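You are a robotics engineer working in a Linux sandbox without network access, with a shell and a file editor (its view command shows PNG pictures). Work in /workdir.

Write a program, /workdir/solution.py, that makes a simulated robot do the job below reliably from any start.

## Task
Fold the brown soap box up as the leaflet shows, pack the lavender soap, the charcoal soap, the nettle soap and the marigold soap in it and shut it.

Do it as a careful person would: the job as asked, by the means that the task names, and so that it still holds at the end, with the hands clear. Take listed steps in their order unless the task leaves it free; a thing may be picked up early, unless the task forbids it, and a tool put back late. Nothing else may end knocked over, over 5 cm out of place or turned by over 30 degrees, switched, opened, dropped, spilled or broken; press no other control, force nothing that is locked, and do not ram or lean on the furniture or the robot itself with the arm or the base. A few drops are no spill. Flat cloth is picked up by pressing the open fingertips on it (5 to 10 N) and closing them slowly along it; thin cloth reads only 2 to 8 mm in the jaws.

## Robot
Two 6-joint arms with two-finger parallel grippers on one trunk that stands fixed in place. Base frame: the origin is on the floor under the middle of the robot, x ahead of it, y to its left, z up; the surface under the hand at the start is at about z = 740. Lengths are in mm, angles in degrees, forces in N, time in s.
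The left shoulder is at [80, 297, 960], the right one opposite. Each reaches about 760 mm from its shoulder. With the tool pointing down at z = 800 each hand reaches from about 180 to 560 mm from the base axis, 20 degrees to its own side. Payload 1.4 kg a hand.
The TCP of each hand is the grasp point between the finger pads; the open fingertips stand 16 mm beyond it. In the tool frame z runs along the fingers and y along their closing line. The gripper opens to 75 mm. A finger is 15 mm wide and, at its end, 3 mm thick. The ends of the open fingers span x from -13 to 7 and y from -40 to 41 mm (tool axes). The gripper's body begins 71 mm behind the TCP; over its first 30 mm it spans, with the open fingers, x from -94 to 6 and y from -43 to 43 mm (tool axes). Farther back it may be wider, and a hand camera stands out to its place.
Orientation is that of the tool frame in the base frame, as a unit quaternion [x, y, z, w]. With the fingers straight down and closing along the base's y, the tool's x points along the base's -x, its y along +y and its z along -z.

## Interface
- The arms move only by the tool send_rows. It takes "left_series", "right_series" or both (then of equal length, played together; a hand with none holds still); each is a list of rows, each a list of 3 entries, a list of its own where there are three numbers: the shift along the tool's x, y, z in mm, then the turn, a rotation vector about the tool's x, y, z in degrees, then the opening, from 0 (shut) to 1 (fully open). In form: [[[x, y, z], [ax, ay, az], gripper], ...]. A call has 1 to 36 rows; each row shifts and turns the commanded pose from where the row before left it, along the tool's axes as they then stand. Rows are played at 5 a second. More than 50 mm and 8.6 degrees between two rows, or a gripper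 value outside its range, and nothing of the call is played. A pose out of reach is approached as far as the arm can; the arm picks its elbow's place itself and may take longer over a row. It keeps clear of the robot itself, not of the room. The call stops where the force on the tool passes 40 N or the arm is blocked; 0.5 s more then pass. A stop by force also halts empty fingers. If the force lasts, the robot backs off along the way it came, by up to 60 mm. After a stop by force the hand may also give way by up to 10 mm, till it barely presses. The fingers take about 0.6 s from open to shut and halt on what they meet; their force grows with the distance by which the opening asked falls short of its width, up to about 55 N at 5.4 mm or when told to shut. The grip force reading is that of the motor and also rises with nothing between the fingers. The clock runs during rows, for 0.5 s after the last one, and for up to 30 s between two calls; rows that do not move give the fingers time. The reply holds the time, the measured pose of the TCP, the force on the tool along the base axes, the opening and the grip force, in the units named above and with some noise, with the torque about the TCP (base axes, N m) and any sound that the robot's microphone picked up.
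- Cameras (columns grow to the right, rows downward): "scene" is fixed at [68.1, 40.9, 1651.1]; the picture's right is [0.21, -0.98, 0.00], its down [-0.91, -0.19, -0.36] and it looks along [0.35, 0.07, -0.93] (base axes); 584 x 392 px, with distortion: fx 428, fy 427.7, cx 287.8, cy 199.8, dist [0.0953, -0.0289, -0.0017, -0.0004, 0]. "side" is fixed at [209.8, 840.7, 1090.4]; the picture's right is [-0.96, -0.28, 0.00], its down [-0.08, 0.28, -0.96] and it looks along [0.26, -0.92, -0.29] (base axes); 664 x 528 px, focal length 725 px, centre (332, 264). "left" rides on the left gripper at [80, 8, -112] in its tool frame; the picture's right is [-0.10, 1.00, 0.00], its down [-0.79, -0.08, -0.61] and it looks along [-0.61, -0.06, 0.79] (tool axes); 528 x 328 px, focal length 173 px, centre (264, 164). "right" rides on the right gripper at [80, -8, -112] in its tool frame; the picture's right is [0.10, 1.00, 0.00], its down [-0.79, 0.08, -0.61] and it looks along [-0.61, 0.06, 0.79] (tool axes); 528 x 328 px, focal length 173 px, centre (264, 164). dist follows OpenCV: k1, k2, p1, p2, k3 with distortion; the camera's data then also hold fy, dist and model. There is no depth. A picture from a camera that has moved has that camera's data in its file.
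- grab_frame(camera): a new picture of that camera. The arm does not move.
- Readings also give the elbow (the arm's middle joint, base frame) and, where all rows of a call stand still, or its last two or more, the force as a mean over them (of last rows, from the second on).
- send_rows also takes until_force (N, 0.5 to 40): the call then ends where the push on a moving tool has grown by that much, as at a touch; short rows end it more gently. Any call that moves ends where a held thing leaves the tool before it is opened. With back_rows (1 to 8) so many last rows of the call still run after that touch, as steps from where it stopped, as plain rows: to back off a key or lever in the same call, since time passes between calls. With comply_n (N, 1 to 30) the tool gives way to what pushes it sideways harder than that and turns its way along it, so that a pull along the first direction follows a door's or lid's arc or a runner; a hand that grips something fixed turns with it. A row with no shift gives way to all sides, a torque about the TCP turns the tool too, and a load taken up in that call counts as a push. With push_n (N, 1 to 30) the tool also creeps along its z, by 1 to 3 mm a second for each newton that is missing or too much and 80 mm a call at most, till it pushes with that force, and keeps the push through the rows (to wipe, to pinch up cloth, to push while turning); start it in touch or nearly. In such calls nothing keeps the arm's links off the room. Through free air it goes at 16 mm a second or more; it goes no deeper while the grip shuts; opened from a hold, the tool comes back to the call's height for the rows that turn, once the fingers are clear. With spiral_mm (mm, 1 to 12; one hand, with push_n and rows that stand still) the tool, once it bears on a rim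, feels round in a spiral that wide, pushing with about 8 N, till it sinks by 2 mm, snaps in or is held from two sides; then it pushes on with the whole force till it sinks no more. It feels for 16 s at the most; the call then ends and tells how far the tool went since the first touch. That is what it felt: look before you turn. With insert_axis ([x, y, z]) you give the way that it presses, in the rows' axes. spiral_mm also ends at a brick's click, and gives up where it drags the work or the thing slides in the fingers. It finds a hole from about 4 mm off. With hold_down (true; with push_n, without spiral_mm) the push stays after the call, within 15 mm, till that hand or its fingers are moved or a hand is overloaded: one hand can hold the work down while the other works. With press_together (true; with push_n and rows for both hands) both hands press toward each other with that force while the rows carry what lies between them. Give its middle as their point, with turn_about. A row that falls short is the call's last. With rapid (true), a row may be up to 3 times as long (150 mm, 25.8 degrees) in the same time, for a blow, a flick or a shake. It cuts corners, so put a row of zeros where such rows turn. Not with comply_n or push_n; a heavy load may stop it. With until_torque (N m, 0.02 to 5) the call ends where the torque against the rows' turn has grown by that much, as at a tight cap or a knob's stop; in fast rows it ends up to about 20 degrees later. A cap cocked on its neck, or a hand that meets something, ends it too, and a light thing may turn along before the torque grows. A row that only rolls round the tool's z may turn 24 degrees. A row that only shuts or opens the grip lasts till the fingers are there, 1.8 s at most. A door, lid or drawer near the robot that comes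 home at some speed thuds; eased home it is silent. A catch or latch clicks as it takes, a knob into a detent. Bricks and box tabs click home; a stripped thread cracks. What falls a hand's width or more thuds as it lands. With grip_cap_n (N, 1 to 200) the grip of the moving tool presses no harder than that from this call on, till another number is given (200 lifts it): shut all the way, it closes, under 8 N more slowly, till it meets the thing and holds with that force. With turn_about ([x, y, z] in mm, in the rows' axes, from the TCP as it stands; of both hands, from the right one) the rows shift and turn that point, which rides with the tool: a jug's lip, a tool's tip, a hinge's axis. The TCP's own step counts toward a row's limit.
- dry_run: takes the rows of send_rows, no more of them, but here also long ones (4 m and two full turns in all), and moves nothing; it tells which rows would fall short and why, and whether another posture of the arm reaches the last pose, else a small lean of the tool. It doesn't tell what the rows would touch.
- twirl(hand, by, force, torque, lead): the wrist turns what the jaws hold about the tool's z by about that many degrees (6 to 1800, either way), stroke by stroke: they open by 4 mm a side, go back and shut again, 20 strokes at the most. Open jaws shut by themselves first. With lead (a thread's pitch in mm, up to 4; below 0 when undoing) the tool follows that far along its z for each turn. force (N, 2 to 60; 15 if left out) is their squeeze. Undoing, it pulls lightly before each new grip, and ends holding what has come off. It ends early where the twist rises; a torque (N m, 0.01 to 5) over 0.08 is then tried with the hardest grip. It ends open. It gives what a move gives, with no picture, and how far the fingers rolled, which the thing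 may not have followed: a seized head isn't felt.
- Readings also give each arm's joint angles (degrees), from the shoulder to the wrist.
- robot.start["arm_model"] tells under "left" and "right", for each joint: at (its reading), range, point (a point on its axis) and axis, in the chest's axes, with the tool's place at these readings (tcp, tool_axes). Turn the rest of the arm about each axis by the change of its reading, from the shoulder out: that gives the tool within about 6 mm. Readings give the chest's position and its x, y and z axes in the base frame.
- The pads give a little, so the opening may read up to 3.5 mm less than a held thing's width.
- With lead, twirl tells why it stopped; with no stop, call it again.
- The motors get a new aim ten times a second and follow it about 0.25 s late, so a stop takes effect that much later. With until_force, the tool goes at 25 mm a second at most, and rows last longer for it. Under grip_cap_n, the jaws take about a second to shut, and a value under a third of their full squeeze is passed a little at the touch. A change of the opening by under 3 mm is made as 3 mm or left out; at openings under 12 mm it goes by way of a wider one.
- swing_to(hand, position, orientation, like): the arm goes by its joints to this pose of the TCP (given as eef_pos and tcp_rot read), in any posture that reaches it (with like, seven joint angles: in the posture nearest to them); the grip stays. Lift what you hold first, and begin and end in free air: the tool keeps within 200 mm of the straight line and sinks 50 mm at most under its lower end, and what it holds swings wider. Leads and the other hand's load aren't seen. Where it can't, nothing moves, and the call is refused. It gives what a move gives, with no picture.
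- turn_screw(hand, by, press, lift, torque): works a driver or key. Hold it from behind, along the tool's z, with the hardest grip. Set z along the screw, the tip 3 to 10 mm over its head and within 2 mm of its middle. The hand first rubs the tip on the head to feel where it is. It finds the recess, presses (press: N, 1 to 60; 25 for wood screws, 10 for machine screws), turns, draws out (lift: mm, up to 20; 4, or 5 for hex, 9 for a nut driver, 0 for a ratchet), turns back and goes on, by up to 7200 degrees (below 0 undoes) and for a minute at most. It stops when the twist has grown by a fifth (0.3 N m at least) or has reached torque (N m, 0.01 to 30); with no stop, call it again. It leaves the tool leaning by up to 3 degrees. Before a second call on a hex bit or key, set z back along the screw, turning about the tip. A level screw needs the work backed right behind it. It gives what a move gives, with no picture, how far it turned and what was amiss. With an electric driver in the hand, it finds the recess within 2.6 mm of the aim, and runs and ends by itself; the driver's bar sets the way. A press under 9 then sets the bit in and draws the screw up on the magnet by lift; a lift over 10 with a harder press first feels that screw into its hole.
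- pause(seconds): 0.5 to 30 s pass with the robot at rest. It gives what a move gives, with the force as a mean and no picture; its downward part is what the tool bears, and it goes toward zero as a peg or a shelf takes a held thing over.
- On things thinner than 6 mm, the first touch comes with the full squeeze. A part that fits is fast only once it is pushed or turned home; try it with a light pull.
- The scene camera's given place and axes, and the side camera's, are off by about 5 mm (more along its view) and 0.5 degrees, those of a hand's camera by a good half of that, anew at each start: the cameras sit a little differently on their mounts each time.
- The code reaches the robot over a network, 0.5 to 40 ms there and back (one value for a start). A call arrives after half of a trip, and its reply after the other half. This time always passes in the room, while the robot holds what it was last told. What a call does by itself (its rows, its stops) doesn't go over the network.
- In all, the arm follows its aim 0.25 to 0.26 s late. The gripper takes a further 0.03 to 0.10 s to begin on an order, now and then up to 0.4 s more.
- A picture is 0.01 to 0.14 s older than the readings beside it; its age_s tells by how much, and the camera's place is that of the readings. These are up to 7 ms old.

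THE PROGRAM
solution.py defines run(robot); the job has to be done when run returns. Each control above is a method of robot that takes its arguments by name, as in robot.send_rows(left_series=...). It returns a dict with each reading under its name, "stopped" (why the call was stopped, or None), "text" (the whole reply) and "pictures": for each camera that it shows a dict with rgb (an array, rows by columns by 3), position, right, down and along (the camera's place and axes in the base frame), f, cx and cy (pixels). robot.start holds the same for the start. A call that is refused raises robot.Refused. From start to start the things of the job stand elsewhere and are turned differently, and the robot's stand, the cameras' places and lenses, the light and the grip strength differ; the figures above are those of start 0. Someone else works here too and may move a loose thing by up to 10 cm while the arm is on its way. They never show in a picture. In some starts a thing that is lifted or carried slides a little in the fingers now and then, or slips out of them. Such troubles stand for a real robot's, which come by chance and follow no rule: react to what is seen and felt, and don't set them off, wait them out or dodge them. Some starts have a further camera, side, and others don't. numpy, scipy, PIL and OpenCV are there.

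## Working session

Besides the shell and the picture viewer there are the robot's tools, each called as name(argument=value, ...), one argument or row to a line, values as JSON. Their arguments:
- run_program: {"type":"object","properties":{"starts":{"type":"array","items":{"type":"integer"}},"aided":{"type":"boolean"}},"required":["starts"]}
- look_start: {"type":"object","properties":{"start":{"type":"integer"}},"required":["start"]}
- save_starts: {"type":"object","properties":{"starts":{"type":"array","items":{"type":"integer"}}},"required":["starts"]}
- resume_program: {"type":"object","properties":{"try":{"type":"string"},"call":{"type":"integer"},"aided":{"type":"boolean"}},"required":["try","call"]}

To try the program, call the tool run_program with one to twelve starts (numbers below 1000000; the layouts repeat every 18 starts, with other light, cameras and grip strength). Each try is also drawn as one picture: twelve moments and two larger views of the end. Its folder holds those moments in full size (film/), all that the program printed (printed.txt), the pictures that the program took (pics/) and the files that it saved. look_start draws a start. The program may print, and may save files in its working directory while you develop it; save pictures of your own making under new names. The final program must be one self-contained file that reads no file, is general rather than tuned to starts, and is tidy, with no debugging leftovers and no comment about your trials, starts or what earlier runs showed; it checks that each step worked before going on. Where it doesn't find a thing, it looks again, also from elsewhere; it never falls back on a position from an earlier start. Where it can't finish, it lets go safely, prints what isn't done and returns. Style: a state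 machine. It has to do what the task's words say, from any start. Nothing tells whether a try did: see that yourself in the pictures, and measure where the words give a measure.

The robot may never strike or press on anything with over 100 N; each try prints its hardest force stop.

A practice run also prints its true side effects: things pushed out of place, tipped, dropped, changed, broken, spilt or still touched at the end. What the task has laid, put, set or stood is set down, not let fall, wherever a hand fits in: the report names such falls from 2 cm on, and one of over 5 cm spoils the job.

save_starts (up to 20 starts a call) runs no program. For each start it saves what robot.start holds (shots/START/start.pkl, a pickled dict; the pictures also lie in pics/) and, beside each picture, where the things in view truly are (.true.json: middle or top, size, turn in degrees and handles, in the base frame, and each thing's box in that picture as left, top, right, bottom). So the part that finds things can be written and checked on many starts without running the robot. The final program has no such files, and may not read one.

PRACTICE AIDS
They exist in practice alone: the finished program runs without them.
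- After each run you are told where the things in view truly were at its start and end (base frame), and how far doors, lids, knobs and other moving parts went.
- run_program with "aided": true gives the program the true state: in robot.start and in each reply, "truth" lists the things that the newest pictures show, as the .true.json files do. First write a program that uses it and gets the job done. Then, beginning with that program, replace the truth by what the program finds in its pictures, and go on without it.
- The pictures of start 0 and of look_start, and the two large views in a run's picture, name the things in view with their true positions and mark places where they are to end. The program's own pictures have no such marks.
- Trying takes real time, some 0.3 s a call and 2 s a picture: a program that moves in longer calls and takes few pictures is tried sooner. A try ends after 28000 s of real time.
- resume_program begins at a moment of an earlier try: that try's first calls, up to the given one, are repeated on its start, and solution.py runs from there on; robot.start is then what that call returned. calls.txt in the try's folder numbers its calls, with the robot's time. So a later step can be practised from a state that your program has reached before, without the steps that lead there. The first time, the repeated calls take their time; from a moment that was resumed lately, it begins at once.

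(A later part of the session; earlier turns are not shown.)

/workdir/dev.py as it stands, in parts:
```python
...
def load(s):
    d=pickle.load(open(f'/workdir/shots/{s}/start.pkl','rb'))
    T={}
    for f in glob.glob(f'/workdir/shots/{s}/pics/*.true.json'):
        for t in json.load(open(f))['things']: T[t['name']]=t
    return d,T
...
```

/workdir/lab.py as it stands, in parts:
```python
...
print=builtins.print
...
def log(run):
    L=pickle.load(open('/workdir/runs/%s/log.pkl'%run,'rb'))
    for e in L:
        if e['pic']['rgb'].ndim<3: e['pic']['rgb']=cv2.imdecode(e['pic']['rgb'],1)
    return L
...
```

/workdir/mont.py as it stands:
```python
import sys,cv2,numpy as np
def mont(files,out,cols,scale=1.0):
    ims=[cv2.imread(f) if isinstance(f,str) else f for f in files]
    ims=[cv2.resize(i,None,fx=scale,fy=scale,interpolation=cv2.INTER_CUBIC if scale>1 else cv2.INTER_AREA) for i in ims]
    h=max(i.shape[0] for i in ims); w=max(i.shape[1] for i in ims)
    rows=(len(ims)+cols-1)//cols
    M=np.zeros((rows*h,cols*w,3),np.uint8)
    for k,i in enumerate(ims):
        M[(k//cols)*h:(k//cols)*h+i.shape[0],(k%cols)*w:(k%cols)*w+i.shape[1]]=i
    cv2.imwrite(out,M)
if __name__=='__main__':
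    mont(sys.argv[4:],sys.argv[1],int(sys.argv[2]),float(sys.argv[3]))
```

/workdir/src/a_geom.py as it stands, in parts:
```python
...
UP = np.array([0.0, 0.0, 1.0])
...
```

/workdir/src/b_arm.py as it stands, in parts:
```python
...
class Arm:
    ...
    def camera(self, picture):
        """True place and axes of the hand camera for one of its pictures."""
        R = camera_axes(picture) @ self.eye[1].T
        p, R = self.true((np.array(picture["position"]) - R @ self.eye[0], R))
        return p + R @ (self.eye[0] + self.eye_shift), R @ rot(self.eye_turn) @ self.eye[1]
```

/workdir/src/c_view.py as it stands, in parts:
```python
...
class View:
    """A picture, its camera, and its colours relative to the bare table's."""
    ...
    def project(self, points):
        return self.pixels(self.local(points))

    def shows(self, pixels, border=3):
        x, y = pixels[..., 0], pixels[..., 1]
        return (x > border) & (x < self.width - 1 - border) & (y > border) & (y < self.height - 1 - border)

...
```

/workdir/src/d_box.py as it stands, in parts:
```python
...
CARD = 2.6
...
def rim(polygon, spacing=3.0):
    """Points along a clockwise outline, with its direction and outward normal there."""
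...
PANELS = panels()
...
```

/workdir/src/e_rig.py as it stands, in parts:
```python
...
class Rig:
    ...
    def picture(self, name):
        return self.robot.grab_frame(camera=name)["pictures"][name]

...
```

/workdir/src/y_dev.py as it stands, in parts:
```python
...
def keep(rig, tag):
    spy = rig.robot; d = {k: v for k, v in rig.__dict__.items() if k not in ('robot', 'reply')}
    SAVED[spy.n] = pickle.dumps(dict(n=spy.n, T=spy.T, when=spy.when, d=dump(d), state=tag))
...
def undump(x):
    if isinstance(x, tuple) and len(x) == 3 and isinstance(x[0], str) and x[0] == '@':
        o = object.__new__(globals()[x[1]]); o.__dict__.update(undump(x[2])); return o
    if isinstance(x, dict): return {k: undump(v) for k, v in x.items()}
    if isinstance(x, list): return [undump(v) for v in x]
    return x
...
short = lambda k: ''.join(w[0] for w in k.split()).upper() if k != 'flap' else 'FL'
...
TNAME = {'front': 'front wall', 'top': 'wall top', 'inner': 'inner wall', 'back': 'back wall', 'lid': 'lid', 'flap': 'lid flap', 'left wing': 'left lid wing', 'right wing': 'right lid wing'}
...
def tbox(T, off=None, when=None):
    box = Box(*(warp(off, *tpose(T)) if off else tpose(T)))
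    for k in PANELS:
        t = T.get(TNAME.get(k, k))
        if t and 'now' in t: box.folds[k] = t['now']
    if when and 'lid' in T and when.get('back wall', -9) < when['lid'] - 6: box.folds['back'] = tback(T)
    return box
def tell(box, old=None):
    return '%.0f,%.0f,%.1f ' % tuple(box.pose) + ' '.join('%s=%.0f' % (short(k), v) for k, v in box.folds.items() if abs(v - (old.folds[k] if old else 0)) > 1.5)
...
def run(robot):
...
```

```bash
cd /workdir; cat src/y_dev.py lab.py show.py sub.py outs.sh mk.sh; ls runs | tail -20
```

```text
# ---- dev hooks
import pickle, builtins, copy, time
np.set_printoptions(suppress=True, linewidth=200, precision=1)
_f = open('out.txt', 'w')
def note(*a):
    builtins.print(*[round(float(x), 2) if isinstance(x, (float, np.floating)) else x for x in a], file=_f, flush=True)
def print(*a): note('##', *a)
class Abort(BaseException): pass
DEV = dict(truth_box=True, truth_soap=True, stop=None, visits=4, troubles=4, verbose=False, resume=None)
class Spy:
    def __init__(s, robot):
        s.robot = robot; s.start = robot.start; s.Refused = robot.Refused; s.n = 0; s.T = {}; s.when = {}; s.seen = []; s.log = []; s.rig = None; s.tag = ''; s.truth(robot.start)
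    def truth(s, r):
        if r.get('truth') is not None and r.get('pictures'):
            s.seen = []
            for t in r['truth']:
                k = t['name'].replace('brown soap box', '').strip() or 'box'; s.T[k] = t; s.seen.append(k); s.when[k] = s.n
    def __getattr__(s, name):
        def call(**kw):
            try: r = getattr(s.robot, name)(**kw)
            finally: s.n += 1
            s.truth(r)
            if name == 'grab_frame':
                c = kw['camera']; p = dict(r['pictures'][c]); p['rgb'] = cv2.imencode('.png', p['rgb'])[1]; g = s.rig
                s.log.append(dict(n=s.n, cam=c, pic=p, T=dict(s.T), when=dict(s.when), seen=list(s.seen), tag=s.tag, box=dump(g.box), unsure=dict(g.unsure),
                                  arms=dump(g.arms), scene=g.scene, soaps=dump(g.soaps)))
            elif name != 'dry_run':
                extra = [l for l in r['text'].split('\n') if not l.startswith(('t:', 'left_', 'right_', 'chest', 'left joints allow', 'right joints allow', 'stops so far'))]
                if extra or r['stopped']: note('   !', s.n, [l.replace('the commanded pose is now the measured one', '').replace('approached as far as the arm can', '') for l in extra])
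            return r
        return call
SAVED = {}; TOLD = {}
def keep(rig, tag):
    spy = rig.robot; d = {k: v for k, v in rig.__dict__.items() if k not in ('robot', 'reply')}
    SAVED[spy.n] = pickle.dumps(dict(n=spy.n, T=spy.T, when=spy.when, d=dump(d), state=tag))
def dump(x):
    if isinstance(x, (Arm, Box, Aim, Soap)): return ('@', type(x).__name__, {k: dump(v) for k, v in x.__dict__.items()})
    if isinstance(x, dict): return {k: dump(v) for k, v in x.items()}
    if isinstance(x, list): return [dump(v) for v in x]
    return copy.deepcopy(x)
def undump(x):
    if isinstance(x, tuple) and len(x) == 3 and isinstance(x[0], str) and x[0] == '@':
        o = object.__new__(globals()[x[1]]); o.__dict__.update(undump(x[2])); return o
    if isinstance(x, dict): return {k: undump(v) for k, v in x.items()}
    if isinstance(x, list): return [undump(v) for v in x]
    return x
def begin(robot, resume=None):
    spy = Spy(robot)
    if not resume: spy.rig = Rig(spy); return spy.rig, surveying
    SAVED.update({n: v for n, v in pickle.load(open('/workdir/runs/%s/keep.pkl' % resume[0], 'rb')).items() if n <= resume[1]})
    k = pickle.loads(SAVED[resume[1]]); rig = object.__new__(Rig); rig.__dict__.update(undump(k['d']))
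    rig.left, rig.right = rig.arms; rig.robot = spy; rig.reply = robot.start; spy.n = k['n']; spy.T = k['T']; spy.when = k['when']; spy.rig = rig
    return rig, globals()[k['state']]
def finish(rig):
    pickle.dump(rig.robot.log, open('log.pkl', 'wb')); pickle.dump(SAVED, open('keep.pkl', 'wb'))
ints = lambda v: ','.join('%d' % round(x) for x in v)
def say(rig, arm, tag=''):
    a = arm.aim; R1 = arm.pose[1]; b = rig.box; Q = yaw(-b.heading)
    note(' ', arm.name[0], rig.robot.n, ints(b.local(a.place)), ints(Q @ a.force) if a.force.any() else '', 'tip', ints(b.local(arm.point(a.point))), 'rot', ints(Q @ unrot(R1 @ a.R.T)), 'F', ints(Q @ arm.force), 'w%.0f' % arm.width, tag)
short = lambda k: ''.join(w[0] for w in k.split()).upper() if k != 'flap' else 'FL'
def angles(rig, *cams):
    seen = set(); T = rig.robot.T
    for c in cams: rig.picture(c); seen |= set(rig.robot.seen)
    if 'box' not in T: return ''
    b = T['box']
    now = {short(k): '%.0f' % T[k]['now'] for k in sorted(seen) if 'now' in T[k]}
    if 'box' in seen: now['box'] = '%d,%d,%d/%d/%d' % (*b['centre'], wrap(b['yaw'] + 90), b['tilt'])
    out = ' '.join('%s=%s' % (k, v) for k, v in now.items() if v != TOLD.get(k, '0') and (v != '-0' or k in TOLD)); TOLD.update(now)
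    return '[' + out + ']'
TNAME = {'front': 'front wall', 'top': 'wall top', 'inner': 'inner wall', 'back': 'back wall', 'lid': 'lid', 'flap': 'lid flap', 'left wing': 'left lid wing', 'right wing': 'right lid wing'}
def tpose(T):
    b = T['box']; return vec(b['centre'][0], b['centre'][1], wrap(b['yaw'] + 90))
def tback(T):
    l = T['lid']; p = tpose(T)
    return float(bearing((vec(*l['centre'][:2]) - p[:2]) @ vec(cos(p[2]), sin(p[2])) - END_U, l['centre'][2] - 741.3) - bearing(39.3 + 68.8 * cos(l['now']), 68.8 * sin(l['now'])))
def warp(off, x, y, h):
    a, b = off; d = b[2] - a[2]; return (*(b[:2] + yaw(d)[:2, :2] @ (vec(x, y) - a[:2])), wrap(h + d))
def tbox(T, off=None, when=None):
    box = Box(*(warp(off, *tpose(T)) if off else tpose(T)))
    for k in PANELS:
        t = T.get(TNAME.get(k, k))
        if t and 'now' in t: box.folds[k] = t['now']
    if when and 'lid' in T and when.get('back wall', -9) < when['lid'] - 6: box.folds['back'] = tback(T)
    return box
def tell(box, old=None):
    return '%.0f,%.0f,%.1f ' % tuple(box.pose) + ' '.join('%s=%.0f' % (short(k), v) for k, v in box.folds.items() if abs(v - (old.folds[k] if old else 0)) > 1.5)
def overlay(view, box, scale=2, colour=(0, 255, 0)):
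    im = cv2.resize(np.ascontiguousarray(view.picture['rgb'][..., ::-1]), None, fx=scale, fy=scale, interpolation=cv2.INTER_CUBIC)
    return wire(im, view, box, scale, colour)
def wire(im, view, box, scale, colour):
    F = box.frames()
    for k, (_, o, _, _) in PANELS.items():
        R, t = F[k]; P = np.c_[o, np.full(len(o), CARD / 2)] @ R.T + t
        if (view.local(P)[:, 2] > 10).all():
            cv2.polylines(im, [np.int32(((view.project(P) + .5) * scale - .5) * 16)], True, colour, 1, cv2.LINE_AA, 4)
    return im
def tsoap(rig, name):
    t = rig.robot.T[name + ' soap']; x, y, h = warp(rig.off, *t['centre'][:2], t['yaw'])
    return Soap(name, x, y, h, CARD if t['centre'][2] > 753.5 else 0.0)

def patch(rig):
    G = globals(); spy = rig.robot; real = {k: G.get(k) for k in ('survey', 'track', 'find_soaps', 'fit_soap')}; last = [None]
    def survey_(rig):
        real['survey'](rig); note('survey', tell(rig.box), 'edge', rig.edge, 'room', np.round(rig.room), 'stations', np.round(stations(rig)))
        if 'box' in spy.T: rig.off = tpose(spy.T), rig.box.pose; note('off', rig.off[1] - rig.off[0])
    def track_(box, views, unsure):
        try:
            if not DEV['truth_box']: return real['track'](box, views, unsure)
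            t = tbox(spy.T, rig.off, spy.when); box.x, box.y, box.heading = t.pose; box.folds.update(t.folds)
        finally:
            if 'box' in spy.T:
                t = tbox(spy.T, rig.off, spy.when); note('   T', tell(t, last[0]), 'tilt %d' % spy.T['box']['tilt'] if spy.T['box']['tilt'] else ''); last[0] = t
                if not DEV['truth_box']: note('   err', box.pose - t.pose, ' '.join('%s%+.0f' % (short(k), box.folds[k] - v) for k, v in t.folds.items() if abs(box.folds[k] - v) > 4))
            else: note('   B', tell(box, last[0])); last[0] = copy.deepcopy(box)
    def find_soaps_(rig, views):
        if DEV['truth_soap']: return {n: tsoap(rig, n) for n in SOAP_NAMES if spy.when.get(n + ' soap', -9) > spy.n - len(views)}
        return real['find_soaps'](rig, views)
    def fit_soap_(view, soap):
        if not DEV['truth_soap']: return real['fit_soap'](view, soap)
        s = tsoap(rig, soap.name); s.heading = soap.heading + wrap(s.heading - soap.heading, 180); return s
    G.update(survey=survey_, track=track_, find_soaps=find_soaps_, fit_soap=fit_soap_)
    def traced(name):
        f = G[name]
        def g(rig, *a, **k):
            note(' >', name, spy.n, *[x.name if hasattr(x, 'name') else np.round(x) if isinstance(x, float) else '' if isinstance(x, tuple) else x for x in a]); spy.tag = name
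            if name == 'carry_soap': p = a[1]; note('     ', p[0].name, '(%.0f,%.0f,%.0f)' % (a[0].x, a[0].y, a[0].heading), '->(%.0f,%.0f)' % (p[1].x, p[1].y), p[2:])
            try: return f(rig, *a, **k)
            except Trouble:
                for arm in rig.arms: say(rig, arm)
                if DEV.get('snap', True):
                    for c in ('left', 'right', 'side' if 'side' in spy.start['pictures'] else 'scene'): rig.picture(c)
                raise
        G[name] = g
    for n in ('turn_blank shift_box raise_side fold_ear tip_tray raise_back fold_front seat_front carry_soap fold_flap fold_wings lower_lid tuck_flap press_lid').split(): traced(n)
    play = Rig.play
    def play_(self, plans, *a, **o):
        play(self, plans, *a, **o)
        v = DEV['verbose']
        if v and spy.tag in v:
            for arm in plans:
                c = v[spy.tag](arm)
                if c is not None and self.fingertip(arm)[2] < DEV.get('below', 60): say(self, arm, angles(self, *c))
    Rig.play = play_

def run(robot):
    rig, state = begin(robot, DEV['resume']); patch(rig); visits = {}; troubles = 0; t0 = time.time()
    try:
        while state:
            name = state.__name__
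            if name == DEV['stop']: break
            visits[name] = visits.get(name, 0) + 1; keep(rig, name)
            if visits[name] == 1: note('==', name, rig.robot.n)
            if visits[name] > DEV['visits'] + {'clearing': 4, 'packing': 6, 'turning': 2, 'raising_sides': 1, 'folding_back_ears': 2, 'folding_front_ears': 2}.get(name, 0): note('GAVE UP', name); return
            try: state = state(rig)
            except (Trouble, robot.Refused) as trouble:
                note('## TROUBLE', rig.robot.n, name, str(trouble)[:60]); troubles += 1
                if troubles > DEV['troubles']: return
                recover(rig)
        note('END', rig.robot.n, 't', rig.reply['t'], 'real', time.time() - t0, 'clicks', rig.clicks)
    except Abort: note('ABORT')
    finally: finish(rig)
import pickle,glob,sys
from mont import mont
exec(''.join(open(f).read() for f in sorted(glob.glob('/workdir/src/[a-y]_*.py'))).replace("open('out.txt', 'w')","__import__('sys').stdout"))
print=builtins.print
def state(run,n):
    K=pickle.loads(pickle.load(open('/workdir/runs/%s/keep.pkl'%run,'rb'))[n]);return undump(K['d'])
def log(run):
    L=pickle.load(open('/workdir/runs/%s/log.pkl'%run,'rb'))
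    for e in L:
        if e['pic']['rgb'].ndim<3: e['pic']['rgb']=cv2.imdecode(e['pic']['rgb'],1)
    return L
def show(run,ns,cols=3,scale=1.0,crop=None):
    L=[e for e in log(run) if e['n'] in ns]; print([(e['n'],e['cam']) for e in L]); ims=[]
    for e in L:
        im=np.ascontiguousarray(e['pic']['rgb'][...,::-1])
        if e['cam']=='side' and e['box']:
            v=View(e['pic']); c=v.project(undump(e['box']).at([0,0,50])); x0=int(np.clip(c[0]-200,0,264)); y0=int(np.clip(c[1]-150,0,280)); im=cv2.resize(im[y0:y0+248,x0:x0+400],(528,328),interpolation=cv2.INTER_CUBIC)
        ims.append(im)
    mont(ims,'/workdir/v/a.png',cols,scale)
from lab import *
a=sys.argv; show(a[1],[int(x) for x in a[4:]],int(a[2]),float(a[3]))
def sub(f,a,b,c=1):
    f=f if '/' in f else [__import__('glob').glob('/workdir/src/%s*.py'%f)][0][0]
    s=open(f).read(); assert a in s,(f,a); open(f,'w').write(s.replace(a,b,c))
def subdef(f,name,new,until=None):
    f=__import__('glob').glob('/workdir/src/%s*.py'%f)[0]
    s=open(f).read(); i=s.index('def %s('%name); ind=s[s.rfind('\n',0,i)+1:i]; i-=len(ind)
    import re
    m=re.search(r'\n\n+(?=%s\S)'%(' {0,%d}'%len(ind)),s[i:]); j=i+m.start() if m else len(s)-1
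    open(f,'w').write(s[:i]+new.strip('\n')+s[j:])
#!/bin/bash
# outs.sh NNN [starts]: print out.txt of a batch
for D in $(ls -d runs/$1_start${2:-*}/ | sort -V); do echo "#### $D"; cat $D/out.txt 2>/dev/null| sed "s/\.0\b//g; s/  */ /g" | cut -c1-${W:-220}; tail -4 $D/printed.txt | cut -c1-300; done
#!/bin/bash
# mk.sh exp.py : dev build
cat src/[a-x]_*.py src/y_dev.py $1 > solution.py; python3 -m py_compile solution.py
059_start9
060_start9
061_start9
062_start9
063_start9
064_start9
065_start9
066_start9
067_start9
068_start9
069_start12
069_start4
069_start9
070_start9
071_start12
071_start4
071_start9
072_start12
072_start3
072_start9
```

```bash
cd /workdir; ./outs.sh 072
```

```text
#### runs/072_start3/
== surveying 0
survey 341,-72,22.4 edge 155 room [148. 626.] stations [343. 395. 345.]
off [-0.3 2.9 -0.6]
== clearing 42
 > carry_soap 43 charcoal 
 left (427,135,110) ->(420,150) (180, 360, 0)
 T 341,-72,22.4 
== turning 69
== raising_sides 69
 > raise_side 69 left
 ! 75 ['stopped in row 7 (left hand): the arm was blocked (hand on something outside); ']
 l 75 -8,125,21 0,-15,1 tip -6,136,20 rot 2,-1,-1 F 1,1,0 w46 
 r 75 -8,-10,3 0,6,-25 tip -10,-9,9 rot 1,1,0 F 0,-1,1 w0 
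## TROUBLE 78 raising_sides stopped in row 7 (left hand): the arm was blocked (hand on s
 T 341,-72,22.4 LS=8 
 > raise_side 90 left
 ! 99 ["left hand out of reach, : row 6 (row 6: the arm would meet the robot's body; short by 8 mm and 1 degrees)"]
 l 99 -8,122,1 0,-3,-1 tip -8,143,21 rot 1,0,0 F 1,-4,-1 w30 
 r 99 -8,-10,3 0,0,-25 tip -7,-12,1 rot -1,0,0 F 2,0,24 w0 
## TROUBLE 102 raising_sides a pose is out of reach
 T 330,-94,23.4 LS=39 
 > raise_side 115 left
 ! 119 ["left hand out of reach, : row 5 (row 5: the arm would meet the robot's body; short by 3 mm and 0 degrees)"]
 l 119 -8,112,15 0,-3,3 tip -7,141,32 rot -4,0,0 F 0,0,3 w30 
 r 119 -8,-30,3 0,0,-20 tip -9,-32,1 rot -1,0,0 F 1,0,19 w0 
## TROUBLE 122 raising_sides a pose is out of reach
#### runs/072_start9/
== surveying 0
survey 377,38,3.7 edge 215 room [175. 661.] stations [360 395 345]
off [ 2.9 4.4 -0.3]
== clearing 42
 > carry_soap 43 nettle 
 right (361,-170,147) ->(360,-170) (180, 360, 0)
 T 377,38,3.7 
== turning 71
== raising_sides 71
 > raise_side 71 left
 T 377,38,3.7 LS=88 LFE=-39 LBE=-39 
 > raise_side 110 right
 T 376,38,3.7 RS=86 RFE=-33 RBE=-33 
== folding_back_ears 149
 > fold_ear 149 left 1
 T 375,40,4.7 LS=85 LBE=95 
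 > fold_ear 173 right 1
 T 375,37,4.7 RBE=95 
== easing_back 197
 > tip_tray 197
 T 377,38,4.7 B=8 LS=88 
 > raise_back 217
 T 377,38,4.7 B=35 LW=10 
== folding_front_ears 229
 > shift_box 229 395
 T 397,19,-0.3 
 > fold_ear 243 left -1
 T 393,26,1.7 LFE=81 
 > fold_ear 258 right -1
 T 391,19,-0.3 RFE=82 
== folding_front 274
 > fold_front 274
 T 394,22,-3.3 F=11 T=53 RBE=92 
 > fold_front 311
 T 394,23,-3.3 F=1 T=90 LS=80 
 > fold_front 339
 T 396,25,-5.3 T=83 LS=86 
 > fold_front 366
 T 399,27,-7.3 LS=88 
GAVE UP folding_front
#### runs/072_start12/
== surveying 0
survey 404,59,-38.1 edge 215 room [175. 667.] stations [360 395 345]
off [ 0.8 0.2 -0.1]
== clearing 42
 > carry_soap 43 lavender 
 left (347,275,-130) ->(275,290) (180, 360, 0)
 T 404,59,-38.1 
== turning 67
 > turn_blank 67
 T 385,48,-15.1 
== raising_sides 85
 > raise_side 85 left
 T 385,49,-15.1 LS=82 LFE=-11 LBE=-11 
 > raise_side 125 right
 ! 134 ['stopped in row 10 (right hand): the force on the tool passed its limit at 40 N (the readings are from after the stop); ']
 l 134 -8,10,3 0,0,-25 tip -10,5,10 rot -2,1,1 F 2,0,1 w0 
 r 134 -8,-122,1 0,3,-1 tip -9,-140,3 rot 0,1,-1 F 0,0,-1 w30 
## TROUBLE 137 raising_sides stopped in row 10 (right hand): the force on the tool passed
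 T 385,49,-15.1 RS=8 
 > raise_side 149 right
 ! 154 ['stopped in row 9 (right hand): the arm was blocked (hand on something outside); ']
 l 154 -8,10,3 0,-6,-25 tip -9,6,10 rot -2,1,0 F 1,1,0 w0 
 r 154 -8,-131,0 0,15,-3 tip -6,-136,2 rot -1,0,1 F 0,0,0 w46 
## TROUBLE 157 raising_sides stopped in row 9 (right hand): the arm was blocked (hand on 
 T 385,49,-15.1 
 > raise_side 170 right
 T 384,49,-15.1 RS=86 RFE=-35 RBE=-35 
== folding_back_ears 203
 > shift_box 203 360
 T 360,31,-0.1 
 > fold_ear 217 left 1
 T 359,32,-0.1 LS=81 LBE=94 
 > fold_ear 239 right 1
 T 358,31,-0.1 RS=83 RBE=94 
== easing_back 261
 > tip_tray 261
 T 360,31,-1.1 B=9 LS=82 
 > raise_back 282
 T 360,31,-1.1 B=35 LW=7 
== folding_front_ears 293
 > shift_box 293 395
 T 393,28,-1.1 
 > fold_ear 306 left -1
 T 394,31,-1.1 LFE=83 
 > fold_ear 322 right -1
 T 391,26,-2.1 RS=86 RFE=83 
== folding_front 339
 > fold_front 339
 ! 370 ['heard: click, click']
 T 392,27,-3.1 F=89 T=80 I=99 LS=92 LFE=90 RS=90 RFE=90 
 > seat_front 378
 T 392,27,-3.1 T=89 I=90 
== packing 392
 > shift_box 392 345
 T 346,32,-0.1 
 > carry_soap 407 nettle 
 right (301,-172,-5) ->(382,-11) (0, 0, 0)
 T 346,32,-0.1 
 > carry_soap 432 charcoal 
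 left (452,239,179) ->(382,75) (180, 180, 0)
 T 346,32,-0.1 LBE=90 
 > carry_soap 456 lavender 
 left (279,289,180) ->(322,75) (180, 180, 0)
 T 346,32,-0.1 
 > carry_soap 479 marigold 
 right (476,-278,-13) ->(322,-11) (0, 0, 0)
 T 346,32,-0.1 
== folding_flap 505
 > fold_flap 505
 T 349,29,-1.1 T=87 I=92 
 > fold_flap 530
 l 540 86,42,189 tip 86,39,196 rot -1,-1,-1 F -1,0,1 w0 
 r 540 -71,-60,24 0,0,-10 tip -73,-61,21 rot -1,0,0 F -1,-1,10 w9 
## TROUBLE 543 folding_flap no card between the fingers
```

```bash
cd /workdir; ls runs/072_start12 runs/072_start12/pics | head -30; python3 - <<'E'
from lab import *
L=log('072_start12')
print([(e['n'],e['cam'][0],e['tag'][:8]) for e in L])
E
```

```text
runs/072_start12:
calls.txt
film
film.png
keep.pkl
log.pkl
out.txt
pics
printed.txt
solution.py

runs/072_start12/pics:
000_left.json
000_left.png
000_right.json
000_right.png
000_scene.json
000_scene.png
000_side.json
000_side.png
002_scene.json
002_scene.png
005_left.json
005_left.png
009_left.json
009_left.png
012_left.json
012_left.png
016_left.json
016_left.png
[(2, 's', ''), (5, 'l', ''), (8, 'l', ''), (11, 'l', ''), (14, 'l', ''), (17, 'l', ''), (20, 'l', ''), (24, 'r', ''), (27, 'r', ''), (30, 'r', ''), (33, 'r', ''), (36, 'r', ''), (39, 'r', ''), (41, 's', ''), (42, 's', ''), (43, 's', ''), (46, 'l', 'carry_so'), (61, 's', 'carry_so'), (64, 'l', 'carry_so'), (65, 'r', 'carry_so'), (67, 's', 'carry_so'), (82, 'l', 'turn_bla'), (83, 'r', 'turn_bla'), (85, 's', 'turn_bla'), (122, 'l', 'raise_si'), (123, 'r', 'raise_si'), (125, 's', 'raise_si'), (135, 'l', 'raise_si'), (136, 'r', 'raise_si'), (137, 's', 'raise_si'), (146, 'l', 'raise_si'), (147, 'r', 'raise_si'), (149, 's', 'raise_si'), (155, 'l', 'raise_si'), (156, 'r', 'raise_si'), (157, 's', 'raise_si'), (167, 'l', 'raise_si'),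 (168, 'r', 'raise_si'), (170, 's', 'raise_si'), (200, 'l', 'raise_si'), (201, 'r', 'raise_si'), (203, 's', 'raise_si'), (214, 'l', 'shift_bo'), (215, 'r', 'shift_bo'), (217, 's', 'shift_bo'), (236, 'l', 'fold_ear'), (237, 'r', 'fold_ear'), (239, 's', 'fold_ear'), (258, 'l', 'fold_ear'), (259, 'r', 'fold_ear'), (261, 's', 'fold_ear'), (279, 'l', 'tip_tray'), (280, 'r', 'tip_tray'), (282, 's', 'tip_tray'), (290, 'l', 'raise_ba'), (291, 'r', 'raise_ba'), (293, 's', 'raise_ba'), (303, 'l', 'shift_bo'), (304, 'r', 'shift_bo'), (306, 's', 'shift_bo'), (319, 'l', 'fold_ear'), (320, 'r', 'fold_ear'), (322, 's', 'fold_ear'), (336, 'l', 'fold_ear'), (337, 'r', 'fold_ear'), (339, 's', 'fold_ear'), (375, 'l', 'fold_fro'), (376, 'r', 'fold_fro'), (378, 's', 'fold_fro'), (389, 'l', 'seat_fro'), (390, 'r', 'seat_fro'), (392, 's', 'seat_fro'), (403, 'l', 'shift_bo'), (404, 'r', 'shift_bo'), (406, 's', 'shift_bo'), (407, 's', 'shift_bo'), (410, 'r', 'carry_so'), (428, 'l', 'carry_so'), (429, 'r', 'carry_so'), (431, 's', 'carry_so'), (432, 's', 'carry_so'), (435, 'l', 'carry_so'), (452, 'l', 'carry_so'), (453, 'r', 'carry_so'), (455, 's', 'carry_so'), (456, 's', 'carry_so'), (459, 'l', 'carry_so'), (475, 'l', 'carry_so'), (476, 'r', 'carry_so'), (478, 's', 'carry_so'), (479, 's', 'carry_so'), (482, 'r', 'carry_so'), (501, 'l', 'carry_so'), (502, 'r', 'carry_so'), (504, 's', 'carry_so'), (505, 's', 'carry_so'), (527, 'l', 'fold_fla'), (528, 'r', 'fold_fla'), (530, 's', 'fold_fla'), (541, 'l', 'fold_fla'), (542, 'r', 'fold_fla'), (543, 's', 'fold_fla')]
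```

```bash
cd /workdir; python3 show.py 072_start12 3 1.0 200 201 203 336 337 339 527 528 530
```

```text
[(200, 'left'), (201, 'right'), (203, 'scene'), (336, 'left'), (337, 'right'), (339, 'scene'), (527, 'left'), (528, 'right'), (530, 'scene')]
```

View /workdir/v/a.png

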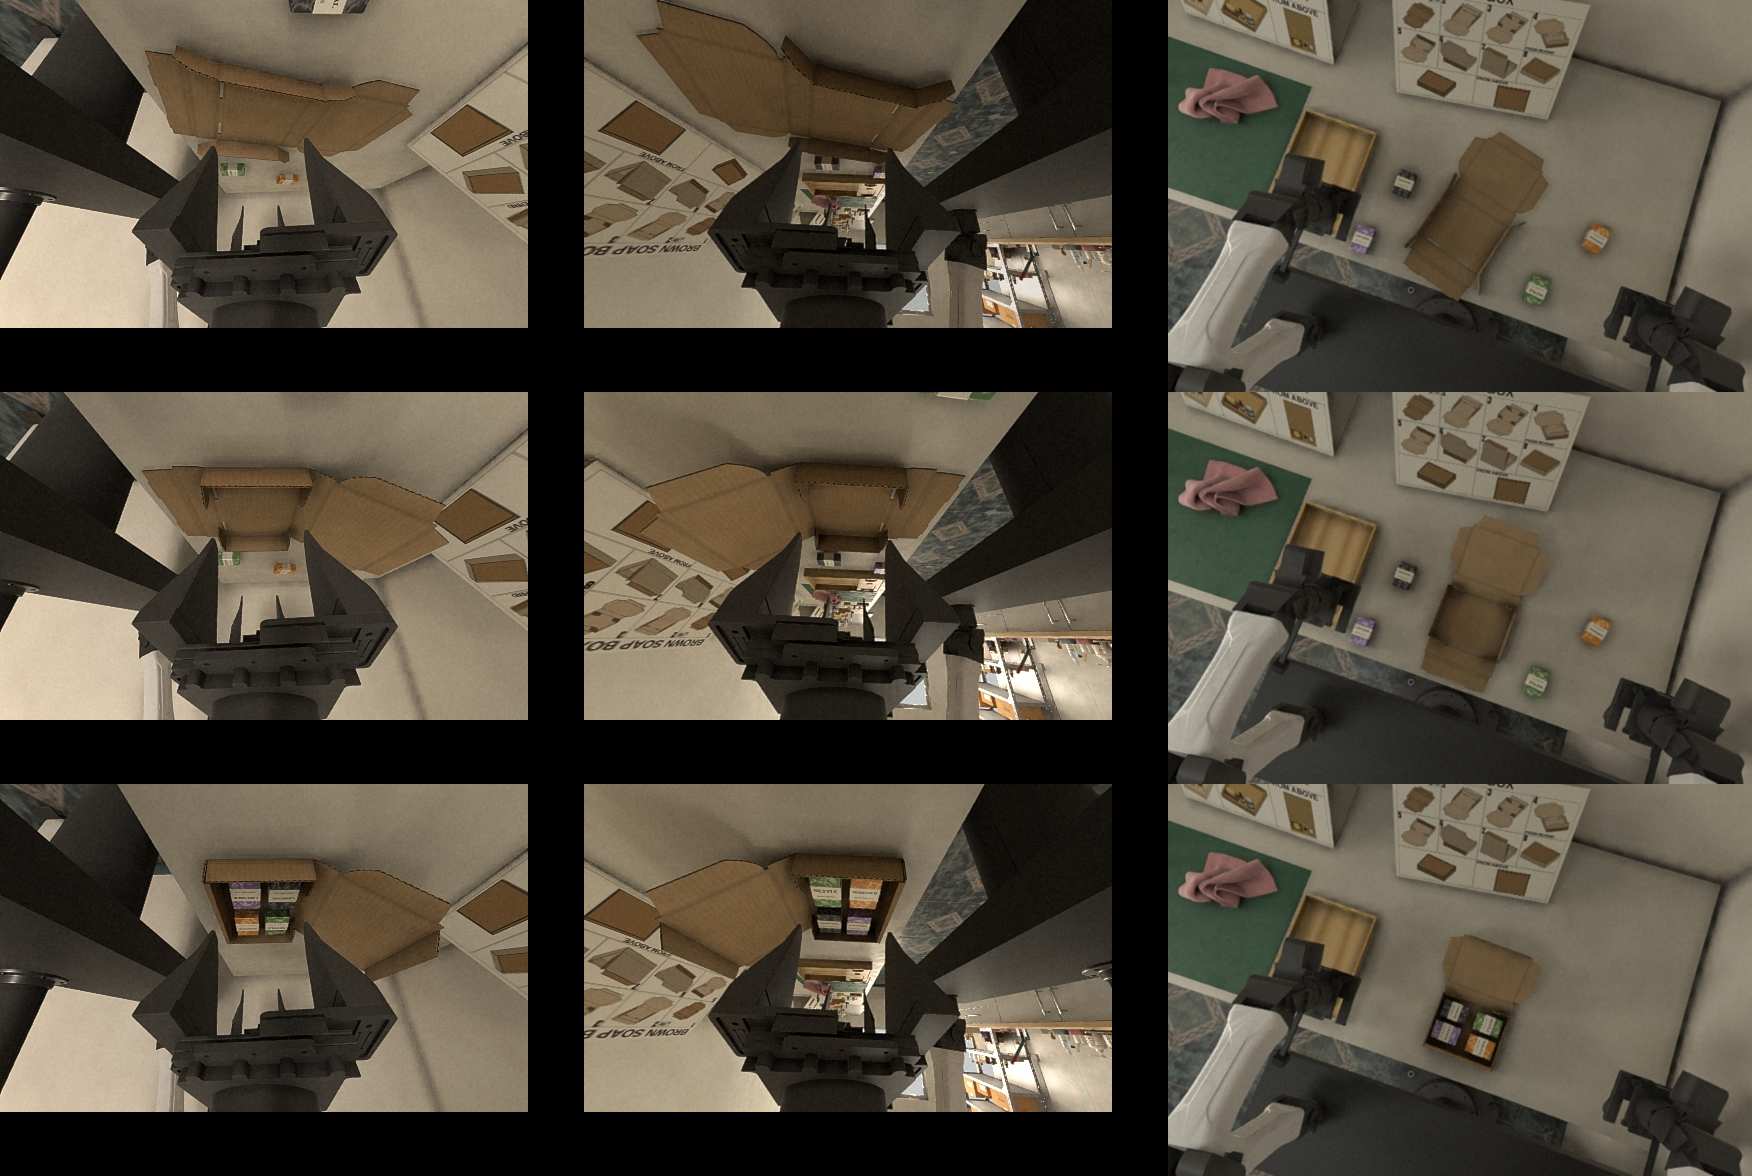

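```bash
cd /workdir; cat > src/d_track.py <<'E'


# ---------------------------------------------------------------- following the box in pictures

def panel_map():
    """Which panel each square millimetre of the flat blank belongs to."""
    labels = np.full((500, 300), -1, np.int8)
    for index, (_, outline, _, _) in enumerate(PANELS.values()):
        cv2.fillPoly(labels, [np.int32((outline + MAP_ORIGIN - 0.5)[:, ::-1] * 16)], index, shift=4)
    return labels


def panel_rims():
    """Points on the panels' rims: their panel, place, direction and outward normal, and whether card is cut there."""
    parts = []
    for index, (_, outline, _, _) in enumerate(PANELS.values()):
        points, along, outward = rim(outline, RIM_SPACING)
        beyond = np.int32(points + 1.8 * outward)[:, :2] + MAP_ORIGIN
        cut = PANEL_MAP[beyond[:, 0], beyond[:, 1]] < 0
        parts.append((np.full(len(points), index), points + UP * CARD / 2, along, outward, cut))
    return [np.concatenate(column) for column in zip(*parts)]


MAP_ORIGIN, RIM_SPACING = np.array([190, 150]), 7.0
PANEL_MAP = panel_map()
RIM_PANEL, RIM_POINT, RIM_ALONG, RIM_OUTWARD, RIM_CUT = panel_rims()
CORNER_PANEL = np.concatenate([np.full(len(panel[1]), index) for index, panel in enumerate(PANELS.values())])
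CORNER_POINT = np.pad(np.concatenate([panel[1] for panel in PANELS.values()]), ((0, 0), (0, 1))) + UP * CARD / 2


class Evidence:
    """What a view has to say on where card is and where its edges run."""

    def __init__(self, view):
        self.view = view
        dark = (view.grey < 0.45) & (view.warm < 0.25)
        dark[:view.height // 3] = False
        fingers = cv2.dilate(cv2.medianBlur(np.uint8(dark), 5), np.ones((7, 7), np.uint8)) > 0
        card = np.clip(np.minimum(view.warm - 0.27, 1.1 - view.warm) / 0.12, -1, 1)
        card = np.minimum(card, np.clip((0.22 - abs(view.green)) / 0.05, -1, 1))
        self.card = np.float32(card * ~fingers * np.clip(view.grey / 0.2 - 0.3, 0, 1))

        def slopes(image):
            return [cv2.Sobel(np.float32(image), cv2.CV_32F, *order) / 8 for order in ((1, 0), (0, 1))]

        wx, wy = slopes(cv2.GaussianBlur(np.clip(view.warm, 0, 0.6), (0, 0), 0.9))
        gx, gy = slopes(np.log(view.grey + 0.1))
        grain = [cv2.GaussianBlur(part, (0, 0), 1.1) for part in (gx * gx - gy * gy, 2 * gx * gy)]
        self.maps = np.dstack([wx, wy, *grain]) * np.float32(~fingers)[..., None]

    def cover(self, corners):
        """How much more card than other things lies under the panels with these corners."""
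        pixels = np.int32(np.clip(self.view.project(corners), -2000, 2000) * 16)
        mask = np.zeros(self.card.shape, np.uint8)
        for polygon in np.split(pixels, np.flatnonzero(np.diff(CORNER_PANEL)) + 1):
            cv2.fillPoly(mask, [polygon], 1, shift=4)
        return cv2.mean(self.card, mask)[0] * cv2.countNonZero(mask)

    def edges(self, turns, shifts, points, along, outward, across):
        """The length of the panels' visible rims that lies on edges of the picture."""
        view = self.view
        eye = np.einsum("pji,pj->pi", turns, view.position - shifts)[:, None]
        rays = (points + outward - view.position) @ turns
        share = (CARD / 2 - eye[..., 2]) / (rays[..., 2] + 1e-9)
        cells = np.int32(np.clip(eye[..., :2] + share[..., None] * rays[..., :2] + MAP_ORIGIN, 0, (499, 299)))
        hit = PANEL_MAP[cells[..., 0], cells[..., 1]] == np.arange(len(turns))[:, None]
        seen = ~(hit & (share > 0) & (share < 1 - 3.5 / np.linalg.norm(points - view.position, axis=1))).any(0)
        middle, ahead, beyond, face = view.project(points[seen] + np.array([0 * along, along, outward, across])[:, seen])
        length = np.linalg.norm(ahead - middle, axis=1) + 1e-9
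        normal = (ahead - middle)[:, ::-1] * [-1, 1] / length[:, None]
        normal *= np.sign(((beyond - middle) * normal).sum(1))[:, None]
        brink = middle + normal * abs(((face - middle) * normal).sum(1))[:, None] * CARD / 2

        def at(image, pixels):
            return cv2.remap(image, np.float32(pixels[None]), None, cv2.INTER_LINEAR)[0]

        (x, y), grain = normal.T, at(self.maps, middle)[:, 2:]
        outline = np.clip(-(at(self.maps, brink)[:, :2] * normal).sum(1) / 0.13, 0, 1.3)
        line = np.sqrt(np.clip(grain[:, 0] * (x * x - y * y) + grain[:, 1] * 2 * x * y, 0, None))
        line = np.tanh(line / 0.08) * np.clip(at(self.card, middle - 3 * normal) + 0.5, 0, 1)
        strength = np.maximum(outline, 0.7 * line) - np.where(RIM_CUT[seen], 0.2, 0.12)
        return (strength * np.minimum(length, 1.2) * view.shows(middle)).sum() * RIM_SPACING


def likeness(box, evidence):
    """How well a box fits the pictures."""
    frames = box.frames()
    turns, shifts = (np.array([frames[name][part] for name in PANELS]) for part in (0, 1))
    corners = np.einsum("nij,nj->ni", turns[CORNER_PANEL], CORNER_POINT) + shifts[CORNER_PANEL]
    turn = turns[RIM_PANEL]
    points, along, outward = (np.einsum("nij,nj->ni", turn, x) for x in (RIM_POINT, RIM_ALONG, RIM_OUTWARD))
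    points += shifts[RIM_PANEL]
    return sum(0.15 * part.cover(corners) + part.edges(turns, shifts, points, along, outward, turn[..., 2])
               for part in evidence)


def track(box, views, unsure):
    """Fits the box's place and folds to the views; unsure gives the ranges of the folds that may have changed much."""
    names = ["x", "y", "heading"] + list(PANELS)[1:]
    expected = np.r_[box.pose, [box.folds[name] for name in names[3:]]]
    doubt = np.array([40, 40, 15] + [25 if name in unsure else 5 for name in names[3:]])
    evidence, scores = [Evidence(view) for view in views], {}

    def put(state):
        box.x, box.y, box.heading = state[:3]
        box.folds.update(zip(names[3:], state[3:]))

    def score(state):
        key = state.round(2).tobytes()
        if key not in scores:
            put(state)
            scores[key] = likeness(box, evidence) - 6 * np.log1p(((state - expected) / doubt) ** 2).sum()
        return scores[key]

    def unit(**amounts):
        return np.array([amounts.get(name, 0.0) for name in names])

    def climb(state, moves, steps):
        for step in steps:
            for move in moves:
                for sign in (1, -1):
                    while score(state + sign * step * move) > score(state):
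                        state = state + sign * step * move
        return state

    def sweep(state, step, *group):
        places = [names.index(name) for name in group if name in unsure]
        grid = np.array(np.meshgrid(*[np.arange(*unsure[names[i]], step) for i in places])).reshape(len(places), -1).T
        trials = np.tile(state, (len(grid) + 1, 1))
        trials[1:, places] = grid
        return max(trials, key=score)

    def refold(state, pairs):
        for pair in pairs:
            if set(pair) <= set(unsure):
                state = climb(sweep(state, 9, *pair), [unit(**{name: 1}) for name in pair], (3,))
        for name in names:
            if name in unsure:
                state = sweep(state, 4, name)
        return state

    slides = [unit(x=1), unit(y=1), unit(heading=0.4), unit(y=1, heading=-0.4), unit(y=1, heading=0.4)]
    bends = [unit(**{name: 2}) for name in names[3:]] + [unit(**{a: 2, b: -2}) for a, b in CHAINS] + [
        unit(**{a: 2, b: -3}) for a, b in CHAINS]
    starts = climb(refold(expected, ()), slides, (4, 2)), climb(expected, slides, (32, 16, 8, 4, 2))
    state = refold(max(starts, key=score), CHAINS)
    for step in (2, 1, 0.5):
        state = climb(climb(state, slides, (2 * step, step)), bends, (max(step, 1),))
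    put(state)
    return score(state)


CHAINS = [("front", "top"), ("top", "inner"), ("back", "lid"), ("lid", "flap")]
E
cat > tt.py <<'E'
from lab import *
import time
from multiprocessing import Pool
def cases(run):
    L=log(run); K=pickle.load(open('/workdir/runs/%s/keep.pkl'%run,'rb')); d=undump(pickle.loads(K[max(K)])['d']); off=d.get('off'); out=[]
    for i in range(len(L)-2):
        a,b,c=L[i:i+3]
        if (a['cam'],b['cam'],c['cam'])==('left','right','scene') and c['n']==b['n']+2 and a['box']:
            arms=undump(a['arms']); views=[View(e['pic'],arm.camera(e['pic'])) for e,arm in zip((a,b),arms)]+[View(c['pic'],c['scene'])]
            fresh={k for k in PANELS if c['when'].get(TNAME.get(k,k),-9)>=a['n']}
            out.append(dict(run=run,n=a['n'],tag=a['tag'],views=views,prior=undump(a['box']),unsure=a['unsure'],truth=tbox(c['T'],off,c['when']) if 'box' in c['T'] else None,fresh=fresh))
    return out
def one(c):
    box=copy.deepcopy(c['prior']); t0=time.time(); s=track(box,c['views'],c['unsure']); t=c['truth']
    return '%s %d %s %.0fs s%.0f '%(c['run'].replace('start',''),c['n'],c['tag'][:9],time.time()-t0,s)+('%.1f,%.1f,%.1f '%tuple(box.pose-t.pose)+' '.join('%s%s:%.0f%+.0f'%(short(k),'' if k in c['fresh'] else '?',v,box.folds[k]-v) for k,v in t.folds.items() if abs(box.folds[k]-v)>TH) if t else tell(box,c['prior']))
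def job(a):
    cv2.setNumThreads(1); return one(C[a])
TH=4
if __name__=='__main__':
    C=[]
    for a in sys.argv[1:]:
        r,*ns=a.split(':'); C+=[c for c in cases(r) if not ns or str(c['n']) in ns]
    with Pool(2) as p:
        for l in p.imap(job,range(len(C))): print(l)
E
export OMP_NUM_THREADS=1 OPENBLAS_NUM_THREADS=1; time python3 tt.py 072_start12 072_start9
```

```text
072_12 64 carry_soa 2s s9638 0.5,0.0,-0.0 
072_12 82 turn_blan 2s s9409 0.6,1.1,-0.0 
072_12 122 raise_sid 3s s9174 0.5,0.5,0.0 
072_12 146 raise_sid 3s s9091 0.0,1.0,0.0 
072_12 167 raise_sid 2s s9064 0.0,0.0,0.0 
072_12 200 raise_sid 2s s8796 0.5,-0.0,0.2 
072_12 214 shift_box 2s s8308 0.3,0.7,0.1 
072_12 236 fold_ear 2s s8438 1.0,-0.0,0.4 
072_12 258 fold_ear 2s s8288 1.0,-0.0,-0.4 
072_12 279 tip_tray 2s s8598 2.5,0.0,0.6 LW:0-6
072_12 290 raise_bac 3s s8908 1.5,-0.5,0.4 
072_12 303 shift_box 2s s8762 2.3,0.8,0.7 B:33-5 L?:0+5 RW:0+8
072_12 319 fold_ear 3s s8671 0.5,1.0,0.0 FL?:0-6 LBE:93+8 RW:0-8
072_12 336 fold_ear 3s s8600 1.5,-0.5,-0.0 FL?:0-10 LW:7-6 RW:0-6
072_12 375 fold_fron 5s s8083 3.0,0.5,0.2 T:80+18 FL?:0-8 LBE:93+4 RFE:90-13
072_12 389 seat_fron 2s s8108 1.5,0.5,-0.2 T:89-7 I:90+7 FL?:0-8 LFE:90+8 LW:7-8
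072_12 403 shift_box 2s s8186 0.8,-0.3,0.5 LFE:90+10 RFE:90+6 RW?:0+6
072_12 428 carry_soa 2s s7543 0.5,0.0,0.4 FL?:0-12 LFE:90+8 LW:7-6 RFE:90+6 RBE:92+9
072_12 452 carry_soa 1s s7074 0.0,0.0,0.8 FL?:-1-7 RBE:92+8 RW:0-6
072_12 475 carry_soa 2s s6392 0.0,-0.5,0.6 RFE:90+10 RBE:92+8
072_12 501 carry_soa 1s s6140 0.0,-0.5,0.6 LBE:90+6 RBE:92+8
072_12 527 fold_flap 4s s6291 1.5,-1.0,-0.4 B?:32+8 FL?:-1+68 LFE:90+6 LW:7-4 RBE:92+10
072_9 68 carry_soa 1s s8968 0.5,0.0,-0.0 
072_9 107 raise_sid 2s s9015 -0.5,2.0,0.0 
072_9 146 raise_sid 2s s8533 -0.5,0.5,-0.2 
072_9 170 fold_ear 3s s8587 1.0,1.0,-0.2 
072_9 194 fold_ear 2s s8341 0.5,1.0,-0.2 RBE:95+5
072_9 214 tip_tray 2s s8931 2.5,0.0,-0.4 RBE:94+5
072_9 226 raise_bac 2s s9234 2.0,0.0,-0.8 
072_9 240 shift_box 1s s8979 0.1,1.7,0.3 FL?:0+12 LBE:94+8
072_9 255 fold_ear 3s s8875 1.5,1.0,-0.4 FL?:0-8
072_9 271 fold_ear 2s s8936 0.5,-0.5,0.2 FL?:0-6
072_9 308 fold_fron 4s s9194 1.0,1.0,0.4 T:53+19 I:1-21 FL?:0-6 LBE:94+6
072_9 336 fold_fron 6s s8711 2.0,1.0,-0.8 T:90-31 I:-0+34 FL?:0-8 LBE:94+4 RFE:82+6
072_9 363 fold_fron 3s s8878 1.0,1.0,0.0 F:1-4 RFE:81+4
072_9 390 fold_fron 5s s9015 1.5,1.0,0.0 T:83-4 I:1+7
real	0m49.248s
user	1m27.725s
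sys	0m0.893s
```

```bash
cd /workdir; cat dev.py | head -30; python3 - <<'E'
from lab import *
L={e['n']:e for e in log('072_start12')}
ims=[]
for n in (46,410,435,482):
    e=L[n]; im=e['pic']['rgb'][...,::-1]; ims.append(cv2.resize(im[40:190,164:364],None,fx=2,fy=2,interpolation=cv2.INTER_CUBIC))
for n,(x,y) in ((505,(240,200)),(407,(160,150)),(407,(330,200)),(501,(180,50))):
    e=L[n]; im=e['pic']['rgb'][...,::-1]; w=133 if e['cam']=='scene' else 200; ims.append(cv2.resize(im[y:y+w*3//4,x:x+w],(400,300),interpolation=cv2.INTER_CUBIC))
cv2.imwrite('v/a.png',np.vstack([np.hstack(ims[:4]),np.hstack(ims[4:])]))
print(L[46]['T']['lavender soap'])
E
```

```text
import json,pickle,glob,numpy as np,cv2
def load(s):
    d=pickle.load(open(f'/workdir/shots/{s}/start.pkl','rb'))
    T={}
    for f in glob.glob(f'/workdir/shots/{s}/pics/*.true.json'):
        for t in json.load(open(f))['things']: T[t['name']]=t
    return d,T
def project(p,X):
    d=np.asarray(X,float)-p['position']
    x=d@p['right'];y=d@p['down'];z=d@p['along']
    x=x/z;y=y/z
    if 'dist' in p:
        k1,k2,p1,p2,k3=p['dist'];r2=x*x+y*y
        g=1+k1*r2+k2*r2*r2+k3*r2**3
        x,y=x*g+2*p1*x*y+p2*(r2+2*x*x),y*g+p1*(r2+2*y*y)+2*p2*x*y
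    return np.stack([p['f']*x+p['cx'],p.get('fy',p['f'])*y+p['cy']],-1)
def boxframe(T):
    b=T['brown soap box'];a=np.radians(b['yaw']+90)
    return np.array(b['centre'][:2]),a
def ortho(p,o,a,z,ur,vr,res):
    u=np.arange(ur[0],ur[1],res);v=np.arange(vr[1],vr[0],-res)
    U,V=np.meshgrid(u,v)
    X=np.stack([o[0]+U*np.cos(a)-V*np.sin(a),o[1]+U*np.sin(a)+V*np.cos(a),np.full_like(U,z)],-1)
    q=project(p,X).astype(np.float32)
    return cv2.remap(p['rgb'],q[...,0],q[...,1],cv2.INTER_CUBIC)
def loadpic(f):
    p={k:(np.array(v) if isinstance(v,list) else v) for k,v in json.load(open(f.replace('.png','.json'))).items()}
    p['rgb']=cv2.imread(f)[...,::-1].copy();return p
{'name': 'lavender soap', 'centre': [346.0, 275.0, 752.0], 'size': [68.0, 46.0, 24.0], 'yaw': -130.0, 'tilt': 0, 'foot_top_z': [740.0, 764.0]}
```

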